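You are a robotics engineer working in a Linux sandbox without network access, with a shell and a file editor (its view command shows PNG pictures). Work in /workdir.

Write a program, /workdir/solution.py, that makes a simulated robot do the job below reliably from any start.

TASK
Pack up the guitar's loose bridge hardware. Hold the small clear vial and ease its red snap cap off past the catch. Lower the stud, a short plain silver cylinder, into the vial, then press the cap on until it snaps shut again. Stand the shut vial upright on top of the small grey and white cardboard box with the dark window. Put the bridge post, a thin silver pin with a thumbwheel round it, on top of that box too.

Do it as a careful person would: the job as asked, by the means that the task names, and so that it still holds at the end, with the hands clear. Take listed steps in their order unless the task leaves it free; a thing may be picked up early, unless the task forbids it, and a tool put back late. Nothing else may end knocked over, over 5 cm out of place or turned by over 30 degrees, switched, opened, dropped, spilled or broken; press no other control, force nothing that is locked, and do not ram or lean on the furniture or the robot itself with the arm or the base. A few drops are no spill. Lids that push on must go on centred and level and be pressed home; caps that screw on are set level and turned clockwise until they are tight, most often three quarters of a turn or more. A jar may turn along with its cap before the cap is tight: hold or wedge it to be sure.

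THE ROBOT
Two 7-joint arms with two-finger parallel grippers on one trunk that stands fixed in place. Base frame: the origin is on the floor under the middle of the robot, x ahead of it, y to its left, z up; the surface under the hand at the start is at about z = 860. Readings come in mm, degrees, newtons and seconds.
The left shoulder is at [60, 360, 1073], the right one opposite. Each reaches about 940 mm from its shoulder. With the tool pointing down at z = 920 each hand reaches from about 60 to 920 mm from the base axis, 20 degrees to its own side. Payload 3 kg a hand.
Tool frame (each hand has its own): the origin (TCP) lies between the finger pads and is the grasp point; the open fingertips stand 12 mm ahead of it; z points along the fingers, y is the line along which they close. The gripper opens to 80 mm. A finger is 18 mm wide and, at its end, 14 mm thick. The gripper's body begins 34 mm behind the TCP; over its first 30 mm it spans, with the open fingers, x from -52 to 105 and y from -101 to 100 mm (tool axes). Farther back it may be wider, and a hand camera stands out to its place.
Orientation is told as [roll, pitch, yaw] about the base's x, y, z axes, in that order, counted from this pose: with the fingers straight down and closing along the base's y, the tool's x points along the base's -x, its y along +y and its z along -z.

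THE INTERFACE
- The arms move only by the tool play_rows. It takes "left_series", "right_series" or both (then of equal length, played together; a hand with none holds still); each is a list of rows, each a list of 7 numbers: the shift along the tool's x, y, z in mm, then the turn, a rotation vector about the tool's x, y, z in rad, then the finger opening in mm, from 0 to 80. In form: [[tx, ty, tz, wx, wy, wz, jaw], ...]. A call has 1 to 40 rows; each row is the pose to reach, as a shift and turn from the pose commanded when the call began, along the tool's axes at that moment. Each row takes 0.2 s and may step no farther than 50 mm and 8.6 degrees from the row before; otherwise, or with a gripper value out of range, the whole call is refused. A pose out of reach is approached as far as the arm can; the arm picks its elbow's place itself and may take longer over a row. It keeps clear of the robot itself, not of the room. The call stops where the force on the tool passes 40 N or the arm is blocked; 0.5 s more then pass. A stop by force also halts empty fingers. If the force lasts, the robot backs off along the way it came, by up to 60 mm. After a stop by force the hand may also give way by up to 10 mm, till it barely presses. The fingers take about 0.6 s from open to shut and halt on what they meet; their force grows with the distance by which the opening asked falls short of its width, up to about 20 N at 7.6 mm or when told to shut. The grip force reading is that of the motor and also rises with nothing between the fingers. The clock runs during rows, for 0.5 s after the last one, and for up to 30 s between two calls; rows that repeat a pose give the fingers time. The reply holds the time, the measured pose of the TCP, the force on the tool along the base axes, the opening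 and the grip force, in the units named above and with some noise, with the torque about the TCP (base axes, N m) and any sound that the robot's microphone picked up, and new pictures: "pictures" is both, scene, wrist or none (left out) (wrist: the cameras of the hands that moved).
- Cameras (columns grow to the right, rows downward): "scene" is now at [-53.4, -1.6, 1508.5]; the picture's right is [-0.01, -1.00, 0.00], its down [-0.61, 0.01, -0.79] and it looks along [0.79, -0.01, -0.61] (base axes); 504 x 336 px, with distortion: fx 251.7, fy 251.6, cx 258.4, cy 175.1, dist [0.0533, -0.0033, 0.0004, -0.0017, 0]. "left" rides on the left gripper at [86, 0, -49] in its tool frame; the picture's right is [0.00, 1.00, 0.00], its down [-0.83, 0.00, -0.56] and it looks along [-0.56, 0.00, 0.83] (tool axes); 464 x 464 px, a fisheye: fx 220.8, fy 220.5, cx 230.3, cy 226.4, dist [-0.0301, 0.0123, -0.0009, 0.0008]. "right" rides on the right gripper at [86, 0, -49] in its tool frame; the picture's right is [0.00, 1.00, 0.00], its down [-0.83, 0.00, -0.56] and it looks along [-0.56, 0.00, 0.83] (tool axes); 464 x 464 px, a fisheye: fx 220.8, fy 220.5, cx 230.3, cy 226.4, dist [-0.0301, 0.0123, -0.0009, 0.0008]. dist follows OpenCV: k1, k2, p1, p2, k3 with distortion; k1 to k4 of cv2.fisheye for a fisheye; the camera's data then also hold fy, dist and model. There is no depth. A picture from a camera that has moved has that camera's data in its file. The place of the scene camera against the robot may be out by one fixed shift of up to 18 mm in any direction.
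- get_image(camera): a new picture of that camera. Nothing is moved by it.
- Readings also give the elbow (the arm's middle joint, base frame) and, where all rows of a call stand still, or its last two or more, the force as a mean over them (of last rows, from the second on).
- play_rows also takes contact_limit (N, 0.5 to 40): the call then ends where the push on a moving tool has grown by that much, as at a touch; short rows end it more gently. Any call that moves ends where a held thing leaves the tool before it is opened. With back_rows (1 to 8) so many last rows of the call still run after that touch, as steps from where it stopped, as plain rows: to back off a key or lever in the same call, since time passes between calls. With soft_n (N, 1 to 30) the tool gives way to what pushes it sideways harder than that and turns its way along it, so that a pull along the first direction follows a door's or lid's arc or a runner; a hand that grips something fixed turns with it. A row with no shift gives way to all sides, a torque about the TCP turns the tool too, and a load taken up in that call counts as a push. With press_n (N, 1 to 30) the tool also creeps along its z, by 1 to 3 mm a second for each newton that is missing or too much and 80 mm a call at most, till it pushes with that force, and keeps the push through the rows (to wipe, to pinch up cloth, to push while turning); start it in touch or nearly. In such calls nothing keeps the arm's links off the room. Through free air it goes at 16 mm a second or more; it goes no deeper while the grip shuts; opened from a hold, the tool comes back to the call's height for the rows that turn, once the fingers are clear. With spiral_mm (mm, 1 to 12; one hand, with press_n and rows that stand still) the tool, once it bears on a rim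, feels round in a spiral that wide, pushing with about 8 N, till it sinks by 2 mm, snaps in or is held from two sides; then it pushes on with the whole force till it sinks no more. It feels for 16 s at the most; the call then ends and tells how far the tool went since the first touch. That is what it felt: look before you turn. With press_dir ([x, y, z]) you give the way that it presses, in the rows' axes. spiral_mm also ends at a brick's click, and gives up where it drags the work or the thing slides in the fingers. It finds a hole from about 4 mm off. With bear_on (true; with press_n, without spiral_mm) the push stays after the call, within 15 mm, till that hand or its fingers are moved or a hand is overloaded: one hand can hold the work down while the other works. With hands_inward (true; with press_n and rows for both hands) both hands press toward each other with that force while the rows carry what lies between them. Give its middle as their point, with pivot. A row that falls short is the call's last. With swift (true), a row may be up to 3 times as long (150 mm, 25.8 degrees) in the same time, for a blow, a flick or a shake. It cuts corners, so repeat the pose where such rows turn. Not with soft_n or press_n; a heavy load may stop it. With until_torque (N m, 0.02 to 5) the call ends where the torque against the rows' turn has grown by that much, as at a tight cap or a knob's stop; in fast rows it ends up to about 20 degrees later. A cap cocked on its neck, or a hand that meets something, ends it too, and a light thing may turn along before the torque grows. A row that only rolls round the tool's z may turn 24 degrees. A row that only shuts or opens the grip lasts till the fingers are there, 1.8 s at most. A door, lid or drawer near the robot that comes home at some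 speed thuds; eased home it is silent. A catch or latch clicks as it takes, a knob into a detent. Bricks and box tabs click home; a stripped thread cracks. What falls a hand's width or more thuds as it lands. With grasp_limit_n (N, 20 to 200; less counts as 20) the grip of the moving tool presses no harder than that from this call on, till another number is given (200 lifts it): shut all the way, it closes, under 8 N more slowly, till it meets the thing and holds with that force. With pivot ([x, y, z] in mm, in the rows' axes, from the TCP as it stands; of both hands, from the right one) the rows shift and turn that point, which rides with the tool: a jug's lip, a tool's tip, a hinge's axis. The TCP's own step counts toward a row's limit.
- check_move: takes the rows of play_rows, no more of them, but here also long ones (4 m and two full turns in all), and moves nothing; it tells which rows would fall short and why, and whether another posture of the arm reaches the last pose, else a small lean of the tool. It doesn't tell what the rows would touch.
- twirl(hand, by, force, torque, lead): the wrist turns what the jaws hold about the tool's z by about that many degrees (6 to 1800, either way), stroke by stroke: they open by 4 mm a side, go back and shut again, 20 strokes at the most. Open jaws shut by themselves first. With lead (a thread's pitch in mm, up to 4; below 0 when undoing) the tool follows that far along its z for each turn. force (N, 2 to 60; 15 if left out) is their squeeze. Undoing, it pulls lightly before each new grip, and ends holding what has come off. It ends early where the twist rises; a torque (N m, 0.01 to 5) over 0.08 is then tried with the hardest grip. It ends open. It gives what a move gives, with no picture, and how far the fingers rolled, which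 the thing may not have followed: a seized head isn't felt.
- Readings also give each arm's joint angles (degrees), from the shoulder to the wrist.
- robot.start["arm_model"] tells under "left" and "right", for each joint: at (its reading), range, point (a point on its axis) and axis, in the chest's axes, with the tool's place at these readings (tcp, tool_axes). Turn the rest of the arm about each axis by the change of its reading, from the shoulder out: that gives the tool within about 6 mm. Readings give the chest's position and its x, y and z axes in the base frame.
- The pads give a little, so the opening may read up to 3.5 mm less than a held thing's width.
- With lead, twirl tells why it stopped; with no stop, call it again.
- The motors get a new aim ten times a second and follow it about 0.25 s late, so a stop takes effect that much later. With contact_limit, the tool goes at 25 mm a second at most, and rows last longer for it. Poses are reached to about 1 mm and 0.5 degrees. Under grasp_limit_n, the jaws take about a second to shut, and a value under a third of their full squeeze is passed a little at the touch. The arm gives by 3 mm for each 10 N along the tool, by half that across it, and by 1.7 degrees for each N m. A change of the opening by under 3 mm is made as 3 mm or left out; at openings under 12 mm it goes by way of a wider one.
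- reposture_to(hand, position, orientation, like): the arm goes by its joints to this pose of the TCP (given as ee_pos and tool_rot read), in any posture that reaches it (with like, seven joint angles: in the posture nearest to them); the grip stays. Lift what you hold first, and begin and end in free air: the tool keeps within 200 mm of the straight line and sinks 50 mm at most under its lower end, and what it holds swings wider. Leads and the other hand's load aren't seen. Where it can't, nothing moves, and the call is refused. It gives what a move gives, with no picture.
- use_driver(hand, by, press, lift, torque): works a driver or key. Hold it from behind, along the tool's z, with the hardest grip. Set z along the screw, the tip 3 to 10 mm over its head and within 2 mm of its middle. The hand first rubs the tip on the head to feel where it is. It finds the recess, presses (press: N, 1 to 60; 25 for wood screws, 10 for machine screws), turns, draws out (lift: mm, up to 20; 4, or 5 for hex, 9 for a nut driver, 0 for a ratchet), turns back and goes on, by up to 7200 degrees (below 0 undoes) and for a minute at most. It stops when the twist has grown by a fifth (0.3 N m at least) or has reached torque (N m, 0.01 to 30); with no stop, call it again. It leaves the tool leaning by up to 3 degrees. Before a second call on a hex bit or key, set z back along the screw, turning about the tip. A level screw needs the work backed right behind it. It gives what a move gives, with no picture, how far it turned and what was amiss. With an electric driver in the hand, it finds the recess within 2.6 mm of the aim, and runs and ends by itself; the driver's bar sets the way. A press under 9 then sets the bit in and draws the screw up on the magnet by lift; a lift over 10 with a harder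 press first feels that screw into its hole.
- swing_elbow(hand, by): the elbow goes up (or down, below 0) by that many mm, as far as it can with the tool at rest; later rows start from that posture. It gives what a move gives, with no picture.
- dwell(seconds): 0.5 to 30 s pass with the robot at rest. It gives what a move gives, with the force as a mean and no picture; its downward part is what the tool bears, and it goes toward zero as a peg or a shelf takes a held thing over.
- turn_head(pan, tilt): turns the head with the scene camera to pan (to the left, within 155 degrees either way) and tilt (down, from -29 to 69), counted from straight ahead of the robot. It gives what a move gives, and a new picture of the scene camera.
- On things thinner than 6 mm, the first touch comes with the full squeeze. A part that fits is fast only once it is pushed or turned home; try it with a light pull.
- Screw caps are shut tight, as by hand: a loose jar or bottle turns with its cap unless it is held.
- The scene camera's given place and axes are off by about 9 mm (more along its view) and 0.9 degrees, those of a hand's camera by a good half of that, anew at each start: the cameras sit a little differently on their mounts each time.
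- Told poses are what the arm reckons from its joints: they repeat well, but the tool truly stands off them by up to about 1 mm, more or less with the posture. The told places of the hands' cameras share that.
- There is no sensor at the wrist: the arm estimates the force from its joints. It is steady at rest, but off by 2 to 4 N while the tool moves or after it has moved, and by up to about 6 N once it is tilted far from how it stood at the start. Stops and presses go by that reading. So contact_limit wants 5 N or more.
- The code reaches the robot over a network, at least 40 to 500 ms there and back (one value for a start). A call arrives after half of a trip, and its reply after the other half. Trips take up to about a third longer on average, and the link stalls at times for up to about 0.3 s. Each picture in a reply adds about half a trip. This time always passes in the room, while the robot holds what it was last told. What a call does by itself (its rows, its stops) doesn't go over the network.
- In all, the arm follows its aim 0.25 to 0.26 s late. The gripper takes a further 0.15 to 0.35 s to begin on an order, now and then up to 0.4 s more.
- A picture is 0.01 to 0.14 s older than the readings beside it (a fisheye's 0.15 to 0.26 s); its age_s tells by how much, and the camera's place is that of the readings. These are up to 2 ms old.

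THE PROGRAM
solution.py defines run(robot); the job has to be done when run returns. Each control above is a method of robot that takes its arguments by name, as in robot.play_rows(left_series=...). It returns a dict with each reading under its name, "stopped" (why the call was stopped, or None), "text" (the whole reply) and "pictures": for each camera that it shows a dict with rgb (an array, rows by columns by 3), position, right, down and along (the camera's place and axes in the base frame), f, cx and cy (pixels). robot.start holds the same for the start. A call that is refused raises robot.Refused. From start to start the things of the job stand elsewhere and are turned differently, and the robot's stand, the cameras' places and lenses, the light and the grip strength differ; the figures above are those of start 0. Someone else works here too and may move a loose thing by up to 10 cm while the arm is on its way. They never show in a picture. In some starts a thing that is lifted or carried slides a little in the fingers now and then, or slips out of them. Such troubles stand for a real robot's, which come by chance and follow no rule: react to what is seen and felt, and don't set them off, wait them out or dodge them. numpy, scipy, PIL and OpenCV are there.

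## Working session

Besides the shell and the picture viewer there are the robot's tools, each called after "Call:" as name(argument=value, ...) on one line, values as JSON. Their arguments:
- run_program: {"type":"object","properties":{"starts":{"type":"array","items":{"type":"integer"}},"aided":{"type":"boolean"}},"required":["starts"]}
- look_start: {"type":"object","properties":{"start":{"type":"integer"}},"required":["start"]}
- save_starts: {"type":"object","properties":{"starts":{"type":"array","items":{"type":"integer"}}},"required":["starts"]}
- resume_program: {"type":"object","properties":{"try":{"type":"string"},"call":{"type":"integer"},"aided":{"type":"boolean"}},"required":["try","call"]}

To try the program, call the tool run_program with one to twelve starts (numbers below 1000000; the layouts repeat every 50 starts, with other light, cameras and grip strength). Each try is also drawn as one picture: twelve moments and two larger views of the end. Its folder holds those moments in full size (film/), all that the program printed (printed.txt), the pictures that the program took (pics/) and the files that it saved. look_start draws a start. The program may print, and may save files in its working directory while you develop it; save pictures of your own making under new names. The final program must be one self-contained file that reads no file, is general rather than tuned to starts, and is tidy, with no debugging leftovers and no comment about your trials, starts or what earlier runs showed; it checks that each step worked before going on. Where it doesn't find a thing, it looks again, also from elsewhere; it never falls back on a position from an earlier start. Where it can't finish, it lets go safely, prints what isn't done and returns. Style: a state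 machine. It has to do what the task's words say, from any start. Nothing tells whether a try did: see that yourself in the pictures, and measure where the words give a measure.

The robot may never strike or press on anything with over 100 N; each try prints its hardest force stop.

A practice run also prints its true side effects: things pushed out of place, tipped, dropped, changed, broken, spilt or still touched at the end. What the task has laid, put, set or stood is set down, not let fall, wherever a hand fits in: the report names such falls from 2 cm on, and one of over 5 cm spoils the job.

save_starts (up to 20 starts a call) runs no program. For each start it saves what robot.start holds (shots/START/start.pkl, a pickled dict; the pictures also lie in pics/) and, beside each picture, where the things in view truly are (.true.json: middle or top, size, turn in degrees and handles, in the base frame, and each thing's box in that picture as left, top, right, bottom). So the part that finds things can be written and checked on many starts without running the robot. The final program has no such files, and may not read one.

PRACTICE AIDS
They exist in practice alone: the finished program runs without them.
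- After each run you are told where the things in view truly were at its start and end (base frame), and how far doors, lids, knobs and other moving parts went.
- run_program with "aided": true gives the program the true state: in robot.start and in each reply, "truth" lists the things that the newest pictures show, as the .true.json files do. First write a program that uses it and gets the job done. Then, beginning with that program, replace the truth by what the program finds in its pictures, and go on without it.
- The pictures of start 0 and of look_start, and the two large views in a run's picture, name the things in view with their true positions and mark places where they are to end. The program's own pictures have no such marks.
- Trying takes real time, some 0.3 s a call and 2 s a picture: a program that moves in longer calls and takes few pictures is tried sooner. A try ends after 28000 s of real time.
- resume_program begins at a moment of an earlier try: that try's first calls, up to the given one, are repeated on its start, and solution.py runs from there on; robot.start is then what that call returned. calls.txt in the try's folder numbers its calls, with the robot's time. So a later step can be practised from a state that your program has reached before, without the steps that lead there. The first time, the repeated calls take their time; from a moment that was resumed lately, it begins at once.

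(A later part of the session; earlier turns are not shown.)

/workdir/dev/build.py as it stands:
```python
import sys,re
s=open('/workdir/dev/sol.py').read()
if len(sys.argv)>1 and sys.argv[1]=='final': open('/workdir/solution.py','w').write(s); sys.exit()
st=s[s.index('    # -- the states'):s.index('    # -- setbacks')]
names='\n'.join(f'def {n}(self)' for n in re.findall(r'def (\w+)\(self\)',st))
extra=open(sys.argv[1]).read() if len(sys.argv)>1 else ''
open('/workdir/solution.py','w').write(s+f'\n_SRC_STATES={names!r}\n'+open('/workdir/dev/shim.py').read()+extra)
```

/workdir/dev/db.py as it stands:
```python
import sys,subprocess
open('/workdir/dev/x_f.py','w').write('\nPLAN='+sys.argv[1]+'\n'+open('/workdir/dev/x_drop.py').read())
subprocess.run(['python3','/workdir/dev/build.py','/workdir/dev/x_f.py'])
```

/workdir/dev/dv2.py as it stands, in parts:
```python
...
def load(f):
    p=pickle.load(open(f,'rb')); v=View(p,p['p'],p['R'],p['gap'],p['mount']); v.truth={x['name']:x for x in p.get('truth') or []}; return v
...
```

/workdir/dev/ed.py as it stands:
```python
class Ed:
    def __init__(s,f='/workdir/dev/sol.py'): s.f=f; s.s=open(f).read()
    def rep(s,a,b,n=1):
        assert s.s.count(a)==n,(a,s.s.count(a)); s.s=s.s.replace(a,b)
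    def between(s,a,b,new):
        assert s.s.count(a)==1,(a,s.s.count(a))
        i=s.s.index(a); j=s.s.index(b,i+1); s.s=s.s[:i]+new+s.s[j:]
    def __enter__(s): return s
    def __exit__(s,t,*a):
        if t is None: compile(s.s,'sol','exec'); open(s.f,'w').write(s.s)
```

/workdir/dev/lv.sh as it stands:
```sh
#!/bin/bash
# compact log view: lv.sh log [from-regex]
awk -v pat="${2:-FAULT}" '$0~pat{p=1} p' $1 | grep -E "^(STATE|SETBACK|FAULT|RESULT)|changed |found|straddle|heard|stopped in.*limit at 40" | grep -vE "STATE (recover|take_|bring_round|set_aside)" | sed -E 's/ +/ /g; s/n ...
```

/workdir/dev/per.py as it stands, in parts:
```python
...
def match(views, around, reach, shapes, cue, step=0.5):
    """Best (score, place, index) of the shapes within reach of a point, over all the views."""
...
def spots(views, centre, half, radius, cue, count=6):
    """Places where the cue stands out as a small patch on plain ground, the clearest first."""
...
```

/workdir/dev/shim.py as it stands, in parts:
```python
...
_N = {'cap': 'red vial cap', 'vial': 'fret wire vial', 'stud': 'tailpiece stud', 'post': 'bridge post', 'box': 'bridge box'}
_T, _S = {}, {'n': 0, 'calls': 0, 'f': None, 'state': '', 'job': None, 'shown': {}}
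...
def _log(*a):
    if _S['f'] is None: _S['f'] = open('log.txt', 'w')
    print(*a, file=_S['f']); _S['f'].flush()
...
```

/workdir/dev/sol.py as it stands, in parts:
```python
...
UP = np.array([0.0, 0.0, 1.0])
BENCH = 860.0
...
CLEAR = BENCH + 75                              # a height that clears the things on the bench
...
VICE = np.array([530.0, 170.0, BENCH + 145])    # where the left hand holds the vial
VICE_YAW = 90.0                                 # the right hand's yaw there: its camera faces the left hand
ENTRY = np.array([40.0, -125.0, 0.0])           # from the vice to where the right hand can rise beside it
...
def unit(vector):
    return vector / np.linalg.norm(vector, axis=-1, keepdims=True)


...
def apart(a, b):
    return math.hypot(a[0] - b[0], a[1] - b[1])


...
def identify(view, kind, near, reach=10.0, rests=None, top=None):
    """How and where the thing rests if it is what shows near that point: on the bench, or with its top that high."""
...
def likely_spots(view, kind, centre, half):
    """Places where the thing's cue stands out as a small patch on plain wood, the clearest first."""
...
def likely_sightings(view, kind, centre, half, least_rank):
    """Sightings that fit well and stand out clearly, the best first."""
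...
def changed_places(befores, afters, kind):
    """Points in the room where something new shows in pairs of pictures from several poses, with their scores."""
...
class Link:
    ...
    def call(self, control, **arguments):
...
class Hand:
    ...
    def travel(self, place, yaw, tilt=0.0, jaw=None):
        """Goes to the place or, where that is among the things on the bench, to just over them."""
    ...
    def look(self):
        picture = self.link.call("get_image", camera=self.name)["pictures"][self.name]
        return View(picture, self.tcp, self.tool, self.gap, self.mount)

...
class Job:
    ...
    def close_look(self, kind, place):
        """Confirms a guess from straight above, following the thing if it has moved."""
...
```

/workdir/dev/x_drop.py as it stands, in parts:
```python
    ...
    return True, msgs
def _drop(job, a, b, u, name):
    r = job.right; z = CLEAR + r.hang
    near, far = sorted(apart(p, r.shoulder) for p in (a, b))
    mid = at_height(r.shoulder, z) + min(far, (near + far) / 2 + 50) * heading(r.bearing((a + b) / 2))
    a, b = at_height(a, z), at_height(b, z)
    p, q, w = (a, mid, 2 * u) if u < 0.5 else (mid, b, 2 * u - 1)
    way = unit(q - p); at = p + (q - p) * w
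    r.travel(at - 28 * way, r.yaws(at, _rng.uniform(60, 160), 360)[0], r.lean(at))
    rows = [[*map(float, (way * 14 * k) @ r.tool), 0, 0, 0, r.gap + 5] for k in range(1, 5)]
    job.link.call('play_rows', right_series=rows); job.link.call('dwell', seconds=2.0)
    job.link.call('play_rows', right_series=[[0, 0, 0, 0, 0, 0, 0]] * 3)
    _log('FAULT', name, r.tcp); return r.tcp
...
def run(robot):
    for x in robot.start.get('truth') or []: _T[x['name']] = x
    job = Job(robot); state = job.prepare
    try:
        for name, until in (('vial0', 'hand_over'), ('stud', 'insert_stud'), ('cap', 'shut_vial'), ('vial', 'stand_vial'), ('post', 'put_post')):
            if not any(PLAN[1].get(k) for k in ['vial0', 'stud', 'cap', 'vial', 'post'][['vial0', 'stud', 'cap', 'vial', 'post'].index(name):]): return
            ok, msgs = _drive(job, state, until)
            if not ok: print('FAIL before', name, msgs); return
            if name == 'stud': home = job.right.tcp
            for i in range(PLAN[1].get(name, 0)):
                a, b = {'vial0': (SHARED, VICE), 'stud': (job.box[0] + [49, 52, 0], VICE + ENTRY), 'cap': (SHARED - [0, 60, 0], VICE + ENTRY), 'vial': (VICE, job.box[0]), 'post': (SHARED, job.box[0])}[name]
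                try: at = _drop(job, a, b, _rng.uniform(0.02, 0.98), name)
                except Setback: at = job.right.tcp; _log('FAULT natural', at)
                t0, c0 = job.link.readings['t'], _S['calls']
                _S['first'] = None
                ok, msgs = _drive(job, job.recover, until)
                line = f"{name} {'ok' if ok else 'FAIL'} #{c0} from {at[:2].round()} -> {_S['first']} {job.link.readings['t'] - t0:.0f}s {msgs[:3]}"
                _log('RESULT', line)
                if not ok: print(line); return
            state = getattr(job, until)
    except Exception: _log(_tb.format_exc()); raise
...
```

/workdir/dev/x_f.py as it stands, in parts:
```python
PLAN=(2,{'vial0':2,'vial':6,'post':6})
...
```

Call:
run_program(starts=[5,9,10,22,23,24])

```text
start 5: the program ran to its end; ended at 418 s after 201 calls; force stops 0; side effects: none; picture: runs/021_start5/film.png
truly, at the start (base frame, mm): fret wire vial middle [500.0, 50.0, 878.0], turned -90.0 degrees; tailpiece stud middle [797.0, -260.0, 868.0], turned -90.0 degrees; bridge box middle [748.0, -312.0, 876.0], turned -68.0 degrees; bridge post middle [373.0, 117.0, 867.0], turned -47.0 degrees; red vial cap middle [500.0, 50.0, 902.0], turned -90.0 degrees; body routing template middle [471.0, -288.0, 868.0], turned -90.0 degrees; unfinished guitar body middle [548.0, -390.0, 899.0], turned -95.0 degrees; maple headstock veneer middle [695.0, 330.0, 861.0], turned -93.0 degrees; black humbucker pickup middle [820.0, 170.0, 869.0], turned -69.0 degrees; caliper slider middle [684.0, -39.0, 867.0], slid to -0.0 (shut 0.0, open 110.0); green pencil middle [609.0, -517.0, 925.0], turned 121.0 degrees; glue brush middle [800.0, 371.0, 867.0], turned -77.0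 degrees; vernier caliper middle [662.0, -92.0, 866.0], turned -106.0 degrees; cavity cover template middle [645.0, -100.0, 862.0], turned -90.0 degrees; box flap middle [723.0, -253.0, 877.0], turned to -0.0 degrees (shut 0.0, open 150.0); cream humbucker pickup middle [895.0, 170.0, 869.0], turned -103.0 degrees
truly, at the end (base frame, mm): fret wire vial middle [763.0, -348.0, 911.0], turned 90.0 degrees; tailpiece stud middle [762.0, -349.0, 904.0], turned 74.0 degrees; bridge box middle [748.0, -312.0, 876.0], turned -68.0 degrees; bridge post middle [732.0, -284.0, 899.0], turned -145.0 degrees; test box toggle switch middle [703.0, -180.0, 908.0], turned to 32.0 degrees (shut 32.0, open -32.0); box flap middle [723.0, -253.0, 877.0], turned to 0.0 degrees (shut 0.0, open 150.0); pickup test box middle [739.0, -153.0, 880.0], turned -122.0 degrees; test box level knob middle [752.0, -128.0, 903.0], turned to 0.0 degrees (shut 0.0, open 270.0); red vial cap middle [763.0, -348.0, 935.0], turned 91.0 degrees; vernier caliper middle [662.0, -92.0, 866.0], turned -106.0 degrees; cavity cover template middle [645.0, -100.0, 862.0], turned -90.0 degrees; caliper slider middle [684.0, -39.0, 867.0], slid to -0.0 (shut 0.0, open 110.0); drill chuck key middle [732.0, -400.0, 869.0], turned -180.0 degrees; small yellow screwdriver middle [743.0, -416.0, 866.0], turned 43.0 degrees; amber screwdriver middle [764.0, -420.0, 868.0], turned 53.0 degrees; unfinished guitar body middle [548.0, -390.0, 899.0], turned -95.0 degrees
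truly, parts that move: caliper slider slides from 0 (shut) to 110 (open) mm: -0 at the start, -0 to -0 on the way, -0 at the end; box flap turns from 0 (shut) to 150 (open) degrees: -0 at the start, -0 to -0 on the way, 0 at the end; middle bench drawer slides from 0 (shut) to 340 (open) mm: 0 at the start, 0 to 0 on the way, 0 at the end; test box level knob turns from 0 (shut) to 270 (open) degrees: 0 at the start, 0 to 0 on the way, 0 at the end; test box toggle switch turns from 32 (shut) to -32 (open) degrees: 32 at the start, 32 to 32 on the way, 32 at the end; ceiling spotlight switch turns from -28 (shut) to 28 (open) degrees: 28 at the start, 28 to 28 on the way, 28 at the end; bench lamp switch turns from -28 (shut) to 28 (open) degrees: 28 at the start, 28 to 28 on the way, 28 at the end; notebook cover turns from 0 (shut) to 175 (open) degrees: -0 at the start, -0 to -0 on the way, -0 at the end
take_post: the fingers didn't get round the post
The job is done.

start 9: the program ran to its end; ended at 322 s after 182 calls; force stops 0; side effects: none; picture: runs/021_start9/film.png
truly, at the start (base frame, mm): fret wire vial middle [500.0, 50.0, 878.0], turned -90.0 degrees; tailpiece stud middle [797.0, -260.0, 868.0], turned -90.0 degrees; bridge box middle [748.0, -312.0, 876.0], turned -68.0 degrees; bridge post middle [410.0, 231.0, 867.0], turned -42.0 degrees; unfinished guitar body middle [548.0, -390.0, 899.0], turned -95.0 degrees; body routing template middle [471.0, -288.0, 868.0], turned -90.0 degrees; box flap middle [723.0, -253.0, 877.0], turned to -0.0 degrees (shut 0.0, open 150.0); red vial cap middle [500.0, 50.0, 902.0], turned -90.0 degrees; green pencil middle [609.0, -517.0, 925.0], turned 121.0 degrees; drill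 chuck key middle [732.0, -400.0, 869.0], turned -180.0 degrees; pickup test box middle [739.0, -153.0, 880.0], turned -122.0 degrees; test box level knob middle [752.0, -128.0, 903.0], turned to 0.0 degrees (shut 0.0, open 270.0); cavity cover template middle [645.0, -100.0, 862.0], turned -90.0 degrees; small yellow screwdriver middle [743.0, -416.0, 866.0], turned 43.0 degrees; vernier caliper middle [662.0, -92.0, 866.0], turned -106.0 degrees; amber screwdriver middle [764.0, -420.0, 868.0], turned 53.0 degrees
truly, at the end (base frame, mm): fret wire vial middle [761.0, -347.0, 911.0], turned 94.0 degrees; tailpiece stud middle [762.0, -348.0, 904.0], turned 92.0 degrees; bridge box middle [748.0, -312.0, 876.0], turned -68.0 degrees; bridge post middle [731.0, -276.0, 900.0], turned 113.0 degrees; test box toggle switch middle [703.0, -180.0, 908.0], turned to 32.0 degrees (shut 32.0, open -32.0); box flap middle [724.0, -253.0, 877.0], turned to 0.0 degrees (shut 0.0, open 150.0); test box level knob middle [752.0, -128.0, 903.0], turned to 0.0 degrees (shut 0.0, open 270.0); pickup test box middle [739.0, -153.0, 880.0], turned -122.0 degrees; red vial cap middle [761.0, -347.0, 935.0], turned -17.0 degrees; cavity cover template middle [645.0, -100.0, 862.0], turned -90.0 degrees; vernier caliper middle [662.0, -92.0, 866.0], turned -106.0 degrees; caliper slider middle [684.0, -39.0, 867.0], slid to -0.0 (shut 0.0, open 110.0); drill chuck key middle [732.0, -400.0, 869.0], turned -180.0 degrees; small yellow screwdriver middle [743.0, -416.0, 866.0], turned 43.0 degrees; amber screwdriver middle [764.0, -420.0, 868.0], turned 53.0 degrees; unfinished guitar body middle [548.0, -390.0, 899.0], turned -95.0 degrees
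truly, parts that move: box flap turns from 0 (shut) to 150 (open) degrees: -0 at the start, -0 to -0 on the way, 0 at the end; test box level knob turns from 0 (shut) to 270 (open) degrees: 0 at the start, 0 to 0 on the way, 0 at the end; test box toggle switch turns from 32 (shut) to -32 (open) degrees: 32 at the start, 32 to 32 on the way, 32 at the end; caliper slider slides from 0 (shut) to 110 (open) mm: -0 at the start, -0 to -0 on the way, -0 at the end; middle bench drawer slides from 0 (shut) to 340 (open) mm: 0 at the start, 0 to 0 on the way, 0 at the end; notebook cover turns from 0 (shut) to 175 (open) degrees: -0 at the start, -0 to -0 on the way, -0 at the end; right bench drawer slides from 0 (shut) to 340 (open) mm: 62 at the start, 62 to 62 on the way, 62 at the end
park_cap: the cap slipped out of the right hand
The job is done.

start 10: the program ran to its end; ended at 331 s after 196 calls; force stops 0; side effects: none; picture: runs/021_start10/film.png
truly, at the start (base frame, mm): fret wire vial middle [500.0, 100.0, 878.0], turned -90.0 degrees; tailpiece stud middle [797.0, -210.0, 868.0], turned -90.0 degrees; bridge box middle [748.0, -262.0, 876.0], turned -68.0 degrees; bridge post middle [597.0, 447.0, 867.0], turned 63.0 degrees; unfinished guitar body middle [548.0, -340.0, 899.0], turned -95.0 degrees; body routing template middle [470.0, -238.0, 868.0], turned -90.0 degrees; maple headstock veneer middle [695.0, 380.0, 861.0], turned -93.0 degrees; box flap middle [723.0, -203.0, 877.0], turned to -0.0 degrees (shut 0.0, open 150.0); test box level knob middle [752.0, -78.0, 903.0], turned to 0.0 degrees (shut 0.0, open 270.0); cavity cover template middle [645.0, -50.0, 862.0], turned -90.0 degrees; pickup test box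 middle [739.0, -103.0, 880.0], turned -122.0 degrees; vernier caliper middle [662.0, -42.0, 866.0], turned -106.0 degrees; green pencil middle [609.0, -467.0, 925.0], turned 121.0 degrees; drill chuck key middle [732.0, -351.0, 869.0], turned -180.0 degrees; glue brush middle [800.0, 420.0, 867.0], turned -77.0 degrees; red vial cap middle [500.0, 100.0, 902.0], turned -90.0 degrees
truly, at the end (base frame, mm): fret wire vial middle [761.0, -298.0, 911.0], turned 89.0 degrees; tailpiece stud middle [760.0, -299.0, 904.0], turned 92.0 degrees; bridge box middle [748.0, -262.0, 876.0], turned -68.0 degrees; bridge post middle [732.0, -225.0, 900.0], turned 106.0 degrees; test box toggle switch middle [703.0, -130.0, 908.0], turned to 32.0 degrees (shut 32.0, open -32.0); box flap middle [723.0, -203.0, 877.0], turned to 0.0 degrees (shut 0.0, open 150.0); test box level knob middle [752.0, -78.0, 903.0], turned to 0.0 degrees (shut 0.0, open 270.0); pickup test box middle [739.0, -103.0, 880.0], turned -122.0 degrees; red vial cap middle [761.0, -298.0, 935.0], turned 89.0 degrees; vernier caliper middle [662.0, -42.0, 866.0], turned -106.0 degrees; cavity cover template middle [645.0, -50.0, 862.0], turned -90.0 degrees; caliper slider middle [684.0, 11.0, 867.0], slid to -0.0 (shut 0.0, open 110.0); drill chuck key middle [732.0, -351.0, 869.0], turned -180.0 degrees; amber screwdriver middle [764.0, -371.0, 868.0], turned 53.0 degrees; unfinished guitar body middle [548.0, -340.0, 899.0], turned -95.0 degrees; long steel ruler middle [922.0, -314.0, 886.0], turned -107.0 degrees
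truly, parts that move: box flap turns from 0 (shut) to 150 (open) degrees: -0 at the start, -0 to -0 on the way, 0 at the end; test box level knob turns from 0 (shut) to 270 (open) degrees: 0 at the start, 0 to 0 on the way, 0 at the end; middle bench drawer slides from 0 (shut) to 340 (open) mm: 0 at the start, 0 to 0 on the way, 0 at the end; caliper slider slides from 0 (shut) to 110 (open) mm: -0 at the start, -0 to -0 on the way, -0 at the end; test box toggle switch turns from 32 (shut) to -32 (open) degrees: 32 at the start, 32 to 32 on the way, 32 at the end; notebook cover turns from 0 (shut) to 175 (open) degrees: -0 at the start, -0 to -0 on the way, -0 at the end; right bench drawer slides from 0 (shut) to 340 (open) mm: 62 at the start, 62 to 62 on the way, 62 at the end
bring_round: the fingers didn't get round the post
The job is done.

start 22: the program ran to its end; ended at 296 s after 171 calls; force stops 0; side effects: none; picture: runs/021_start22/film.png
truly, at the start (base frame, mm): fret wire vial middle [400.0, 100.0, 878.0], turned -90.0 degrees; tailpiece stud middle [697.0, -210.0, 868.0], turned -90.0 degrees; bridge box middle [648.0, -262.0, 876.0], turned -68.0 degrees; bridge post middle [396.0, 228.0, 867.0], turned 121.0 degrees; red vial cap middle [400.0, 100.0, 902.0], turned -90.0 degrees; caliper slider middle [584.0, 11.0, 867.0], slid to -0.0 (shut 0.0, open 110.0); box flap middle [623.0, -203.0, 877.0], turned to -0.0 degrees (shut 0.0, open 150.0); black humbucker pickup middle [720.0, 220.0, 869.0], turned -69.0 degrees; unfinished guitar body middle [448.0, -340.0, 899.0], turned -95.0 degrees; test box level knob middle [652.0, -78.0, 903.0], turned to 0.0 degrees (shut 0.0, open 270.0); vernier caliper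 middle [562.0, -42.0, 866.0], turned -106.0 degrees; pickup test box middle [639.0, -103.0, 880.0], turned -122.0 degrees; drill chuck key middle [632.0, -351.0, 869.0], turned -180.0 degrees; cavity cover template middle [545.0, -50.0, 862.0], turned -90.0 degrees; green pencil middle [509.0, -467.0, 925.0], turned 121.0 degrees; maple headstock veneer middle [595.0, 380.0, 861.0], turned -93.0 degrees
truly, at the end (base frame, mm): fret wire vial middle [661.0, -297.0, 911.0], turned 100.0 degrees; tailpiece stud middle [659.0, -297.0, 904.0], turned 86.0 degrees; bridge box middle [648.0, -262.0, 876.0], turned -68.0 degrees; bridge post middle [636.0, -237.0, 900.0], turned -67.0 degrees; test box toggle switch middle [603.0, -130.0, 908.0], turned to 32.0 degrees (shut 32.0, open -32.0); box flap middle [623.0, -203.0, 877.0], turned to -0.0 degrees (shut 0.0, open 150.0); test box level knob middle [652.0, -78.0, 903.0], turned to 0.0 degrees (shut 0.0, open 270.0); pickup test box middle [639.0, -103.0, 880.0], turned -122.0 degrees; red vial cap middle [661.0, -297.0, 935.0], turned 100.0 degrees; vernier caliper middle [562.0, -42.0, 866.0], turned -106.0 degrees; cavity cover template middle [545.0, -50.0, 862.0], turned -90.0 degrees; caliper slider middle [584.0, 11.0, 867.0], slid to -0.0 (shut 0.0, open 110.0); drill chuck key middle [632.0, -351.0, 869.0], turned -180.0 degrees; small yellow screwdriver middle [643.0, -367.0, 866.0], turned 43.0 degrees; amber screwdriver middle [664.0, -371.0, 868.0], turned 53.0 degrees; unfinished guitar body middle [448.0, -340.0, 899.0], turned -95.0 degrees
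truly, parts that move: caliper slider slides from 0 (shut) to 110 (open) mm: -0 at the start, -0 to -0 on the way, -0 at the end; box flap turns from 0 (shut) to 150 (open) degrees: -0 at the start, -0 to -0 on the way, -0 at the end; test box level knob turns from 0 (shut) to 270 (open) degrees: 0 at the start, 0 to 0 on the way, 0 at the end; middle bench drawer slides from 0 (shut) to 340 (open) mm: 0 at the start, 0 to 0 on the way, 0 at the end; test box toggle switch turns from 32 (shut) to -32 (open) degrees: 32 at the start, 32 to 32 on the way, 32 at the end; bench lamp switch turns from -28 (shut) to 28 (open) degrees: 28 at the start, 28 to 28 on the way, 28 at the end; ceiling spotlight switch turns from -28 (shut) to 28 (open) degrees: 28 at the start, 28 to 28 on the way, 28 at the end; notebook cover turns from 0 (shut) to 175 (open) degrees: -0 at the start, -0 to -0 on the way, -0 at the end
The job is done.

start 23: the program ran to its end; ended at 317 s after 190 calls; force stops 0; side effects: none; picture: runs/021_start23/film.png
truly, at the start (base frame, mm): fret wire vial middle [500.0, 150.0, 878.0], turned -90.0 degrees; tailpiece stud middle [797.0, -160.0, 868.0], turned -90.0 degrees; bridge box middle [748.0, -212.0, 876.0], turned -68.0 degrees; bridge post middle [483.0, 433.0, 867.0], turned -69.0 degrees; unfinished guitar body middle [548.0, -290.0, 899.0], turned -95.0 degrees; box flap middle [723.0, -153.0, 877.0], turned to -0.0 degrees (shut 0.0, open 150.0); green pencil middle [609.0, -417.0, 925.0], turned 121.0 degrees; drill chuck key middle [732.0, -301.0, 869.0], turned -180.0 degrees; small yellow screwdriver middle [743.0, -317.0, 866.0], turned 43.0 degrees; body routing template middle [470.0, -188.0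, 868.0], turned -90.0 degrees; amber screwdriver middle [764.0, -321.0, 868.0], turned 53.0 degrees; test box level knob middle [752.0, -28.0, 903.0], turned to 0.0 degrees (shut 0.0, open 270.0); pickup test box middle [739.0, -53.0, 880.0], turned -122.0 degrees; black centre punch middle [756.0, -374.0, 865.0], turned -123.0 degrees; red vial cap middle [500.0, 150.0, 902.0], turned -90.0 degrees; cavity cover template middle [645.0, 0.0, 862.0], turned -90.0 degrees
truly, at the end (base frame, mm): fret wire vial middle [760.0, -249.0, 911.0], turned 89.0 degrees; tailpiece stud middle [759.0, -248.0, 904.0], turned 87.0 degrees; bridge box middle [748.0, -212.0, 876.0], turned -68.0 degrees; bridge post middle [730.0, -176.0, 900.0], turned 110.0 degrees; test box toggle switch middle [703.0, -80.0, 908.0], turned to 32.0 degrees (shut 32.0, open -32.0); box flap middle [723.0, -153.0, 877.0], turned to -0.0 degrees (shut 0.0, open 150.0); test box level knob middle [752.0, -28.0, 903.0], turned to 0.0 degrees (shut 0.0, open 270.0); pickup test box middle [739.0, -53.0, 880.0], turned -122.0 degrees; red vial cap middle [760.0, -249.0, 935.0], turned 89.0 degrees; vernier caliper middle [662.0, 8.0, 866.0], turned -106.0 degrees; cavity cover template middle [645.0, 0.0, 862.0], turned -90.0 degrees; caliper slider middle [684.0, 61.0, 867.0], slid to -0.0 (shut 0.0, open 110.0); drill chuck key middle [732.0, -301.0, 869.0], turned -180.0 degrees; amber screwdriver middle [764.0, -321.0, 868.0], turned 53.0 degrees; unfinished guitar body middle [548.0, -290.0, 899.0], turned -95.0 degrees; long steel ruler middle [922.0, -264.0, 886.0], turned -107.0 degrees
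truly, parts that move: box flap turns from 0 (shut) to 150 (open) degrees: -0 at the start, -0 to -0 on the way, -0 at the end; test box level knob turns from 0 (shut) to 270 (open) degrees: 0 at the start, 0 to 0 on the way, 0 at the end; caliper slider slides from 0 (shut) to 110 (open) mm: -0 at the start, -0 to -0 on the way, -0 at the end; test box toggle switch turns from 32 (shut) to -32 (open) degrees: 32 at the start, 32 to 32 on the way, 32 at the end; middle bench drawer slides from 0 (shut) to 340 (open) mm: 0 at the start, 0 to 0 on the way, 0 at the end; right bench drawer slides from 0 (shut) to 340 (open) mm: 62 at the start, 62 to 62 on the way, 62 at the end
The job is done.

start 24: the program ran to its end; ended at 335 s after 183 calls; force stops 0; side effects: none; picture: runs/021_start24/film.png
truly, at the start (base frame, mm): fret wire vial middle [500.0, 150.0, 878.0], turned -90.0 degrees; tailpiece stud middle [797.0, -160.0, 868.0], turned -90.0 degrees; bridge box middle [748.0, -212.0, 876.0], turned -68.0 degrees; bridge post middle [537.0, 233.0, 867.0], turned -75.0 degrees; unfinished guitar body middle [548.0, -290.0, 899.0], turned -95.0 degrees; red vial cap middle [500.0, 150.0, 902.0], turned -90.0 degrees; body routing template middle [471.0, -188.0, 868.0], turned -90.0 degrees; box flap middle [723.0, -153.0, 877.0], turned to -0.0 degrees (shut 0.0, open 150.0); green pencil middle [609.0, -417.0, 925.0], turned 121.0 degrees; test box level knob middle [752.0, -28.0, 903.0], turned to 0.0 degrees (shut 0.0, open 270.0); cavity cover template middle [645.0, 0.0, 862.0], turned -90.0 degrees; caliper slider middle [684.0, 61.0, 867.0], slid to -0.0 (shut 0.0, open 110.0); black humbucker pickup middle [820.0,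 270.0, 869.0], turned -69.0 degrees; pickup test box middle [739.0, -53.0, 880.0], turned -122.0 degrees; maple headstock veneer middle [695.0, 430.0, 861.0], turned -93.0 degrees; drill chuck key middle [732.0, -300.0, 869.0], turned -180.0 degrees
truly, at the end (base frame, mm): fret wire vial middle [761.0, -248.0, 911.0], turned 90.0 degrees; tailpiece stud middle [762.0, -249.0, 904.0], turned 88.0 degrees; bridge box middle [748.0, -212.0, 876.0], turned -68.0 degrees; bridge post middle [733.0, -176.0, 900.0], turned 112.0 degrees; test box toggle switch middle [703.0, -80.0, 908.0], turned to 32.0 degrees (shut 32.0, open -32.0); box flap middle [723.0, -153.0, 877.0], turned to 0.0 degrees (shut 0.0, open 150.0); test box level knob middle [752.0, -28.0, 903.0], turned to 0.0 degrees (shut 0.0, open 270.0); pickup test box middle [739.0, -53.0, 880.0], turned -122.0 degrees; red vial cap middle [762.0, -248.0, 935.0], turned 90.0 degrees; vernier caliper middle [662.0, 8.0, 866.0], turned -106.0 degrees; cavity cover template middle [645.0, 0.0, 862.0], turned -90.0 degrees; caliper slider middle [684.0, 61.0, 867.0], slid to -0.0 (shut 0.0, open 110.0); drill chuck key middle [732.0, -300.0, 869.0], turned -180.0 degrees; amber screwdriver middle [764.0, -320.0, 868.0], turned 53.0 degrees; unfinished guitar body middle [548.0, -290.0, 899.0], turned -95.0 degrees; long steel ruler middle [922.0, -264.0, 886.0], turned -107.0 degrees
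truly, parts that move: box flap turns from 0 (shut) to 150 (open) degrees: -0 at the start, -0 to -0 on the way, 0 at the end; test box level knob turns from 0 (shut) to 270 (open) degrees: 0 at the start, 0 to 0 on the way, 0 at the end; caliper slider slides from 0 (shut) to 110 (open) mm: -0 at the start, -0 to -0 on the way, -0 at the end; middle bench drawer slides from 0 (shut) to 340 (open) mm: 0 at the start, 0 to 0 on the way, 0 at the end; test box toggle switch turns from 32 (shut) to -32 (open) degrees: 32 at the start, 32 to 32 on the way, 32 at the end; notebook cover turns from 0 (shut) to 175 (open) degrees: -0 at the start, -0 to -0 on the way, -0 at the end
The job is done.
```

```bash
cd /workdir; python3 - <<'E'
import glob,json,re
out={}
for d in glob.glob('shots/*'):
    T={}
    for f in glob.glob(d+'/pics/*.true.json'):
        j=json.load(open(f)); j=j if isinstance(j,list) else j.get('things',j)
        for x in j: T[x['name']]=x
    g=lambda n: [int(v) for v in (T[n].get('centre') or T[n].get('middle'))[:2]] if n in T else None
    out[int(d.split('/')[1])]=(g('fret wire vial'),g('bridge post'))
print('; '.join(f'{k}:{v[0]}{v[1]}' for k,v in sorted(out.items())))
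E
cd dev; for s in 5 10; do echo == $s; awk '/STATE take_post/{p=1} /STATE put_post/{p=0} p' ../runs/021_start$s/log.txt | grep -E "STATE|SETBACK|ident|straddle|changed|gap 0.0" | sed -E 's/ +/ /g; s/J7 [-0-9.]+//' | cut -c1-110 | awk '!/ident/ || $NF>0.33'; done;  ./lv.sh ../runs/021_start9/log.txt "STATE park_cap"
```

```text
0:[500, 100][601, 375]; 1:[550, 150][432, 259]; 2:[500, 100][457, 403]; 3:[500, 100][409, 160]; 4:[500, 100][537, 123]; 5:[500, 50][373, 117]; 6:[500, 100][433, 407]; 7:[500, 100][505, 236]; 8:[500, 50][462, 355]; 9:[500, 50][410, 231]; 10:[500, 100][597, 447]; 11:[450, 50][542, 405]; 12:[450, 50][467, 199]; 13:[450, 50][431, 99]; 14:[500, 150][583, 304]; 15:[550, 100][629, 139]; 16:[500, 100][397, 292]; 17:[500, 100][460, 171]; 18:[500, 100][573, 106]; 19:[550, 150][672, 339]; 20:[500, 150][528, 465]; 21:[550, 100][559, 302]; 22:[400, 100][396, 228]; 23:[500, 150][483, 433]; 24:[500, 150][537, 233]; 25:[500, 100][450, 387]; 26:[500, 50][516, 177]; 27:[500, 50][561, 307]; 28:[550, 100][588, 205]; 29:[450, 150][535, 372]
== 5
STATE take_post
 ident post lying [675.2 510.2 867.9] 0.36 
 ident post lying [478. 529.8 867.9] 0.35 
 ident post lying [674.2 535.8 867.9] 0.35 
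 ident post upright [475.7 539. 861.8] 0.37 
 ident post lying [516.2 498.8 867.9] 0.34 
 ident post upright [505. 537.6 861.8] 0.42 
 ident post lying [501. 514.2 867.9] 0.42 
 ident post lying [886.5 430.2 867.9] 0.34 
 ident post lying [672.8 615.5 867.9] 0.34 
 ident post lying [674. 565.5 867.9] 0.34 
 ident post lying [794.5 460. 867.9] 0.41 
 ident post lying [813.5 382.8 867.9] 0.34 
 ident post lying [924.8 438. 867.9] 0.39 
 ident post lying [860.8 355. 867.9] 0.41 
 ident post lying [367.5 120.8 867.9] 0.46 
 ident post lying [367.5 122.5 867.9] 0.56 
 ident post lying [370.5 121.5 867.9] 0.55 
 straddle post lying sure [130. 0. 0. 34.] True [370.1 121.3 874.5]
 #156 t325 r n3 [370.1 121.2 874.5] [ -0.2 -0.2 130. ] F [ 0.9 -0.7 1.3] gap 0.0  
SETBACK the fingers didn't get round the post
STATE recover
STATE take_post
 ident post upright [376.6 43.3 861.8] 0.40 
 changed [(0.58, [772, -352, 893]), (0.38, [382, 40, 868]), (0.18, [422, 38, 918]), (0.17, [394, 78, 938])]
 ident post lying [380. 34. 867.9] 0.52 
 ident post lying [381.5 33.5 867.9] 0.52 
 straddle post lying sure [180. 0. 0. 38.] True [381.2 33.9 875.3]
== 10
STATE take_post
 ident post lying [592.8 443.2 867.9] 0.42 
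 ident post lying [592.2 442. 867.9] 0.45 
 ident post lying [701.2 519. 867.9] 0.35 
STATE bring_round
 ident post lying [593.8 441.5 867.9] 0.44 
 straddle post lying sure [-120. 0. 0. 34.] True [594.3 440.9 875.6]
 #148 t234 l n3 [594.2 441. 875.6] [ 0.1 -0.3 -120.2] F [-0.7 -0.1 -0.6] gap 0.0  
SETBACK the fingers didn't get round the post
STATE recover
STATE take_post
 ident post lying [570.2 531.5 867.9] 0.51 
 ident post lying [570.8 532. 867.9] 0.44 
 ident post lying [525.5 547.5 867.9] 0.34 
STATE bring_round
 ident post lying [569.8 531. 867.9] 0.36 
 straddle post lying sure [-20. 0. 0. 34.] True [569.8 531.4 875.8]
STATE set_aside
 #167 t274 l n21 [480. 89.5 875.5] [ 0.2 0.4 -15.1] F [0.1 0.5 1.1] gap 14.4  cl stopped in row 15 (left hand)
STATE take_post
 ident post lying [478.8 88.5 867.9] 0.47 
 ident post lying [481.2 87. 867.9] 0.37 
 straddle post lying sure [170. 0. 0. 34.] True [481.4 86.9 875.3]
STATE park_cap
SETBACK the cap slipped out of the right hand
 str upright sure [195.7 0. 0. 33. ] True [ 795.5 -258.5 878.8]
STATE insert_stud
STATE check_stud
 changed [(0.56, [476, 28, 868])]
 str upright sure [204.9 0. 0. 43. ] True [476.6 25. 874.9]
STATE shut_vial
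 #138 t226 r n2 [ 529.2 170.4 1040. ] [ 0.1 -0.4 89.7] F [-0.3 -3.8 10.9] gap 22.8 J7 -40.2 heard: snap
STATE stand_vial
 #150 t256 r n40 [ 762.1 -346.7 943.7] [ 0.2 0.1 23.2] F [ 0.7 -0.4 0.8] gap 22.8 J7 -28.3 cl stopped in row 13 (right hand): the force
 str lying sure [140. 0. 0. 34.] True [405.2 234.7 874.7]
STATE put_post
 #176 t315 r n20 [ 732.8 -279.4 908.2] [ 0.1 0.2 -67. ] F [ 0.8 -0.2 1. ] gap 14.2 J7 71.7 cl stopped in row 16 (right hand): the force
```

```bash
cd /workdir/dev; cat > ranks.py <<'E'
import re,glob,sys,math,numpy as np
from collections import defaultdict
R=defaultdict(list)
for f in sorted(sum((glob.glob(f'../runs/{p}_start*/log.txt') for p in sys.argv[1:]),[])):
    if '019_start21' in f: continue
    pend=[]; spots=None; z=0
    for l in open(f):
        m=re.match(r'    #\d+ t\d+ [lr] n\d+ \[(.*?)\]',l)
        if m: z=float(m[1].split()[2])
        if ' look ' in l: spots=None; look=l.split()[2]
        m=re.match(r'      spots \[(.*)\]',l)
        if m: spots=[float(x) for x in m[1].split(',') if x]
        m=re.match(r'      ident (\w+) (\w+) \[(.*?)\] ([\d.]+)',l)
        if m and spots:
            pend.append((m[1],'close' if z<990 else 'survey',spots.pop(0),float(m[4]),[float(x) for x in m[3].split()],f.split('/')[2][:3]+'_'+f.split('start')[1].split('/')[0]+'_'+look[:3]))
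        m=re.match(r'      straddle (\w+) .* \[(.*?)\]$',l)
        if m:
            p=[float(x) for x in m[2].split()]
            for k,t,c,s,q,n in pend:
                d=math.hypot(p[0]-q[0],p[1]-q[1])
                if k==m[1] and (d<12 or d>25): R[k,t,d<12].append((round(c+s,2),c,s,[int(x) for x in q[:2]],n))
            pend=[]
for k in sorted(R):
    v=sorted(R[k],reverse=not k[2]); print(k,len(v),'med',v[len(v)//2][0],v[:4])
E
python3 ranks.py '01?' '02?'
```

```text
('cap', 'close', True) 9 med 1.55 [(1.3, 0.65, 0.65, [479, 90], '020_5_77_'), (1.41, 0.71, 0.7, [483, 91], '020_5_79_'), (1.42, 0.71, 0.71, [482, 91], '020_5_61_'), (1.54, 0.79, 0.75, [478, 89], '020_5_133')]
('post', 'close', False) 82 med 0.53 [(0.81, 0.44, 0.37, [475, 539], '021_5_30_'), (0.79, 0.38, 0.41, [794, 460], '021_5_32_'), (0.78, 0.35, 0.43, [746, 462], '016_13_30_'), (0.76, 0.33, 0.43, [810, 353], '016_13_30_')]
('post', 'close', True) 27 med 1.1 [(0.77, 0.37, 0.4, [376, 43], '021_5_37_'), (0.94, 0.57, 0.37, [459, 196], '016_12_27_'), (0.95, 0.57, 0.38, [498, 233], '020_7_29_'), (1.01, 0.56, 0.45, [592, 442], '021_10_29_')]
('post', 'survey', False) 82 med 0.62 [(0.92, 0.54, 0.38, [856, 391], '016_13_29_'), (0.86, 0.43, 0.43, [626, 536], '016_12_26_'), (0.84, 0.44, 0.4, [626, 509], '016_12_26_'), (0.81, 0.47, 0.34, [886, 430], '021_5_31_')]
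('post', 'survey', True) 16 med 1.06 [(0.72, 0.3, 0.42, [592, 443], '021_10_28_'), (0.78, 0.37, 0.41, [397, 218], '021_22_28_'), (0.86, 0.53, 0.33, [430, 91], '016_13_32_'), (0.86, 0.54, 0.32, [427, 403], '020_6_28_')]
('stud', 'close', False) 63 med 0.49 [(1.18, 0.69, 0.49, [460, 173], '018_17_63_'), (1.16, 0.68, 0.48, [460, 172], '018_17_65_'), (1.15, 0.69, 0.46, [460, 172], '018_17_38_'), (1.15, 0.68, 0.47, [460, 172], '018_17_36_')]
('stud', 'close', True) 46 med 1.26 [(1.09, 0.72, 0.37, [490, 104], '018_18_38_'), (1.14, 0.75, 0.39, [482, 111], '018_18_36_'), (1.16, 0.66, 0.5, [471, 111], '017_16_31_'), (1.17, 0.74, 0.43, [480, 110], '017_16_29_')]
('stud', 'survey', False) 96 med 0.57 [(0.63, 0.29, 0.34, [795, -277], '021_23_21_'), (0.63, 0.28, 0.35, [597, -53], '019_19_44_'), (0.63, 0.27, 0.36, [746, -374], '016_13_19_'), (0.62, 0.26, 0.36, [730, -148], '018_18_21_')]
('stud', 'survey', True) 24 med 1.42 [(1.37, 0.74, 0.63, [797, -260], '021_9_21_'), (1.37, 0.74, 0.63, [851, -160], '015_1_21_'), (1.39, 0.74, 0.65, [696, -212], '021_22_21_'), (1.39, 0.76, 0.63, [798, -162], '017_14_18_')]
('vial', 'close', True) 36 med 1.58 [(1.44, 0.74, 0.7, [501, 50], '020_8_17_'), (1.45, 0.76, 0.69, [551, 151], '019_19_29_'), (1.45, 0.77, 0.68, [402, 100], '021_22_17_'), (1.46, 0.75, 0.71, [501, 52], '020_5_17_')]
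('vial', 'survey', True) 26 med 1.45 [(1.24, 0.7, 0.54, [402, 101], '021_22_16_'), (1.29, 0.73, 0.56, [502, 152], '017_14_13_'), (1.36, 0.73, 0.63, [504, 153], '021_24_16_'), (1.36, 0.74, 0.62, [505, 150], '021_23_16_')]
```

```bash
cd /workdir/dev; python3 - <<'E'
from ed import Ed
with Ed() as e:
    e.between('''def likely_sightings(''','''def changed_places(''','''def likely_sightings(view, kind, centre, half):
    """Sightings with their ranks, which tell how well they fit and how clearly they stand out; the best first."""
    ranked = []
    for clearness, spot in likely_spots(view, kind, centre, half)[:5]:
        sighting = identify(view, kind, spot)
        ranked.append((clearness + sighting.score, sighting))
    return sorted(ranked, key=lambda pair: -pair[0])


''')
    e.rep('''        for guess in likely_sightings(view, kind, centre, half, 0.6)[:2]:
            sighting = self.close_look(kind, guess.place)
''','''        for rank, guess in likely_sightings(view, kind, centre, half)[:2]:
            sighting = rank > 0.65 - 0.02 * self.setbacks and self.close_look(kind, guess.place)
''')
    e.between('''            found = [s for s in likely_sightings''','''        return None

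    def search_changes''','''            found = [(rank - apart(sighting.place, place) / 250, sighting)
                     for rank, sighting in likely_sightings(view, kind, place, 120)
                     if min(sighting.score, rank - 0.55) > kind.least - 0.02 * self.setbacks]
            if not found:
                return None
            sighting = max(found, key=lambda pair: pair[0])[1]
            if apart(sighting.place, place) < 30:
                return sighting
            place = sighting.place
''')
    e.rep("np.array([540, 290, BENCH]), 260","np.array([490, 290, BENCH]), 260")
E
cat fb.py; ls x_*.py; cat x_fault.py 2>/dev/null
```

```text
import sys,subprocess
open('/workdir/dev/x_f.py','w').write('\nFAULTS='+sys.argv[1]+'\n'+open('/workdir/dev/x_fault.py').read())
subprocess.run(['python3','/workdir/dev/build.py','/workdir/dev/x_f.py'])
x_drop.py
x_f.py
x_fault.py
x_into.py
x_tilt.py

# fault injection for practice: opens the fingers on the way, as a slip would
import os as _os, json as _json
_start = re.search(r'start(\d+)', _os.getcwd())
_FAULTS = [list(f) for f in FAULTS.get(int(_start[1]) if _start else -1, [])]   # [state, mm carried in that state]
_play = Hand.play
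_C = {'state': None, 'mm': 0}
def _play2(self, rows, **o):
    if _C['state'] != _S['state']: _C.update(state=_S['state'], mm=0)
    f = next((f for f in _FAULTS if f[0] == _S['state']), None)
    if not (f and self.holds) or 'contact_limit' in o or (self.name == 'left' and _S['job'].cap_offset is not None): return _play(self, rows, **o)
    P = np.vstack([np.zeros(3), np.array(rows, float)[:, :3]]); run = _C['mm'] + np.cumsum(np.linalg.norm(np.diff(P, axis=0), axis=1))
    if run[-1] < f[1]: _C['mm'] = run[-1]; return _play(self, rows, **o)
    k = int(np.argmax(run >= f[1])); _FAULTS.remove(f); g = self.gap + 5
    ser = [[*map(float, r), self.jaw if i < k else g] for i, r in enumerate(rows[:k + 4])]
    ser += [ser[-1]] * min(3, 40 - len(ser))
    self.link.call('play_rows', **{self.name + '_series': ser}); _log('FAULT', f, self.tcp)
    self.link.call('dwell', seconds=1.0)
    return _play(self, [[0] * 6] * 3)
Hand.play = _play2
_init = Job.__init__
def _init2(self, robot): _init(self, robot); _S['job'] = self
Job.__init__ = _init2
```

```bash
cd /workdir/dev; python3 - <<'E'
s=open('x_drop.py').read()
s=s.replace('''def _drop(job, a, b, u, name):
    r = job.right; z = CLEAR + r.hang
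''','''def _drop(job, a, b, u, name):
    r = job.right; z = CLEAR + r.hang
    if PLAN[1].get('high') and name in ('stud', 'cap'):
        p = VICE + ENTRY + [0, 0, 50]; way = unit(-ENTRY) if u > 0.5 else UP
        at = p + way * (u - 0.5) * 100
        r.travel(at - 28 * way, VICE_YAW, r.tilt)
        rows = [[*map(float, (way * 14 * k) @ r.tool), 0, 0, 0, r.gap + 5] for k in range(1, 5)]
        job.link.call('play_rows', right_series=rows); job.link.call('dwell', seconds=2.0)
        job.link.call('play_rows', right_series=[[0, 0, 0, 0, 0, 0, 0]] * 3)
        _log('FAULT', name, r.tcp); return r.tcp
''')
s=s.replace("_log('RESULT', line)","_log('RESULT', line, 'now', _T.get(_N.get(name, 'cap'), {}).get('tilt'))")
open('x_drop.py','w').write(s)
E
python3 db.py "(100,{'high':1,'stud':3,'cap':6})"
```

```text
(no output)
```

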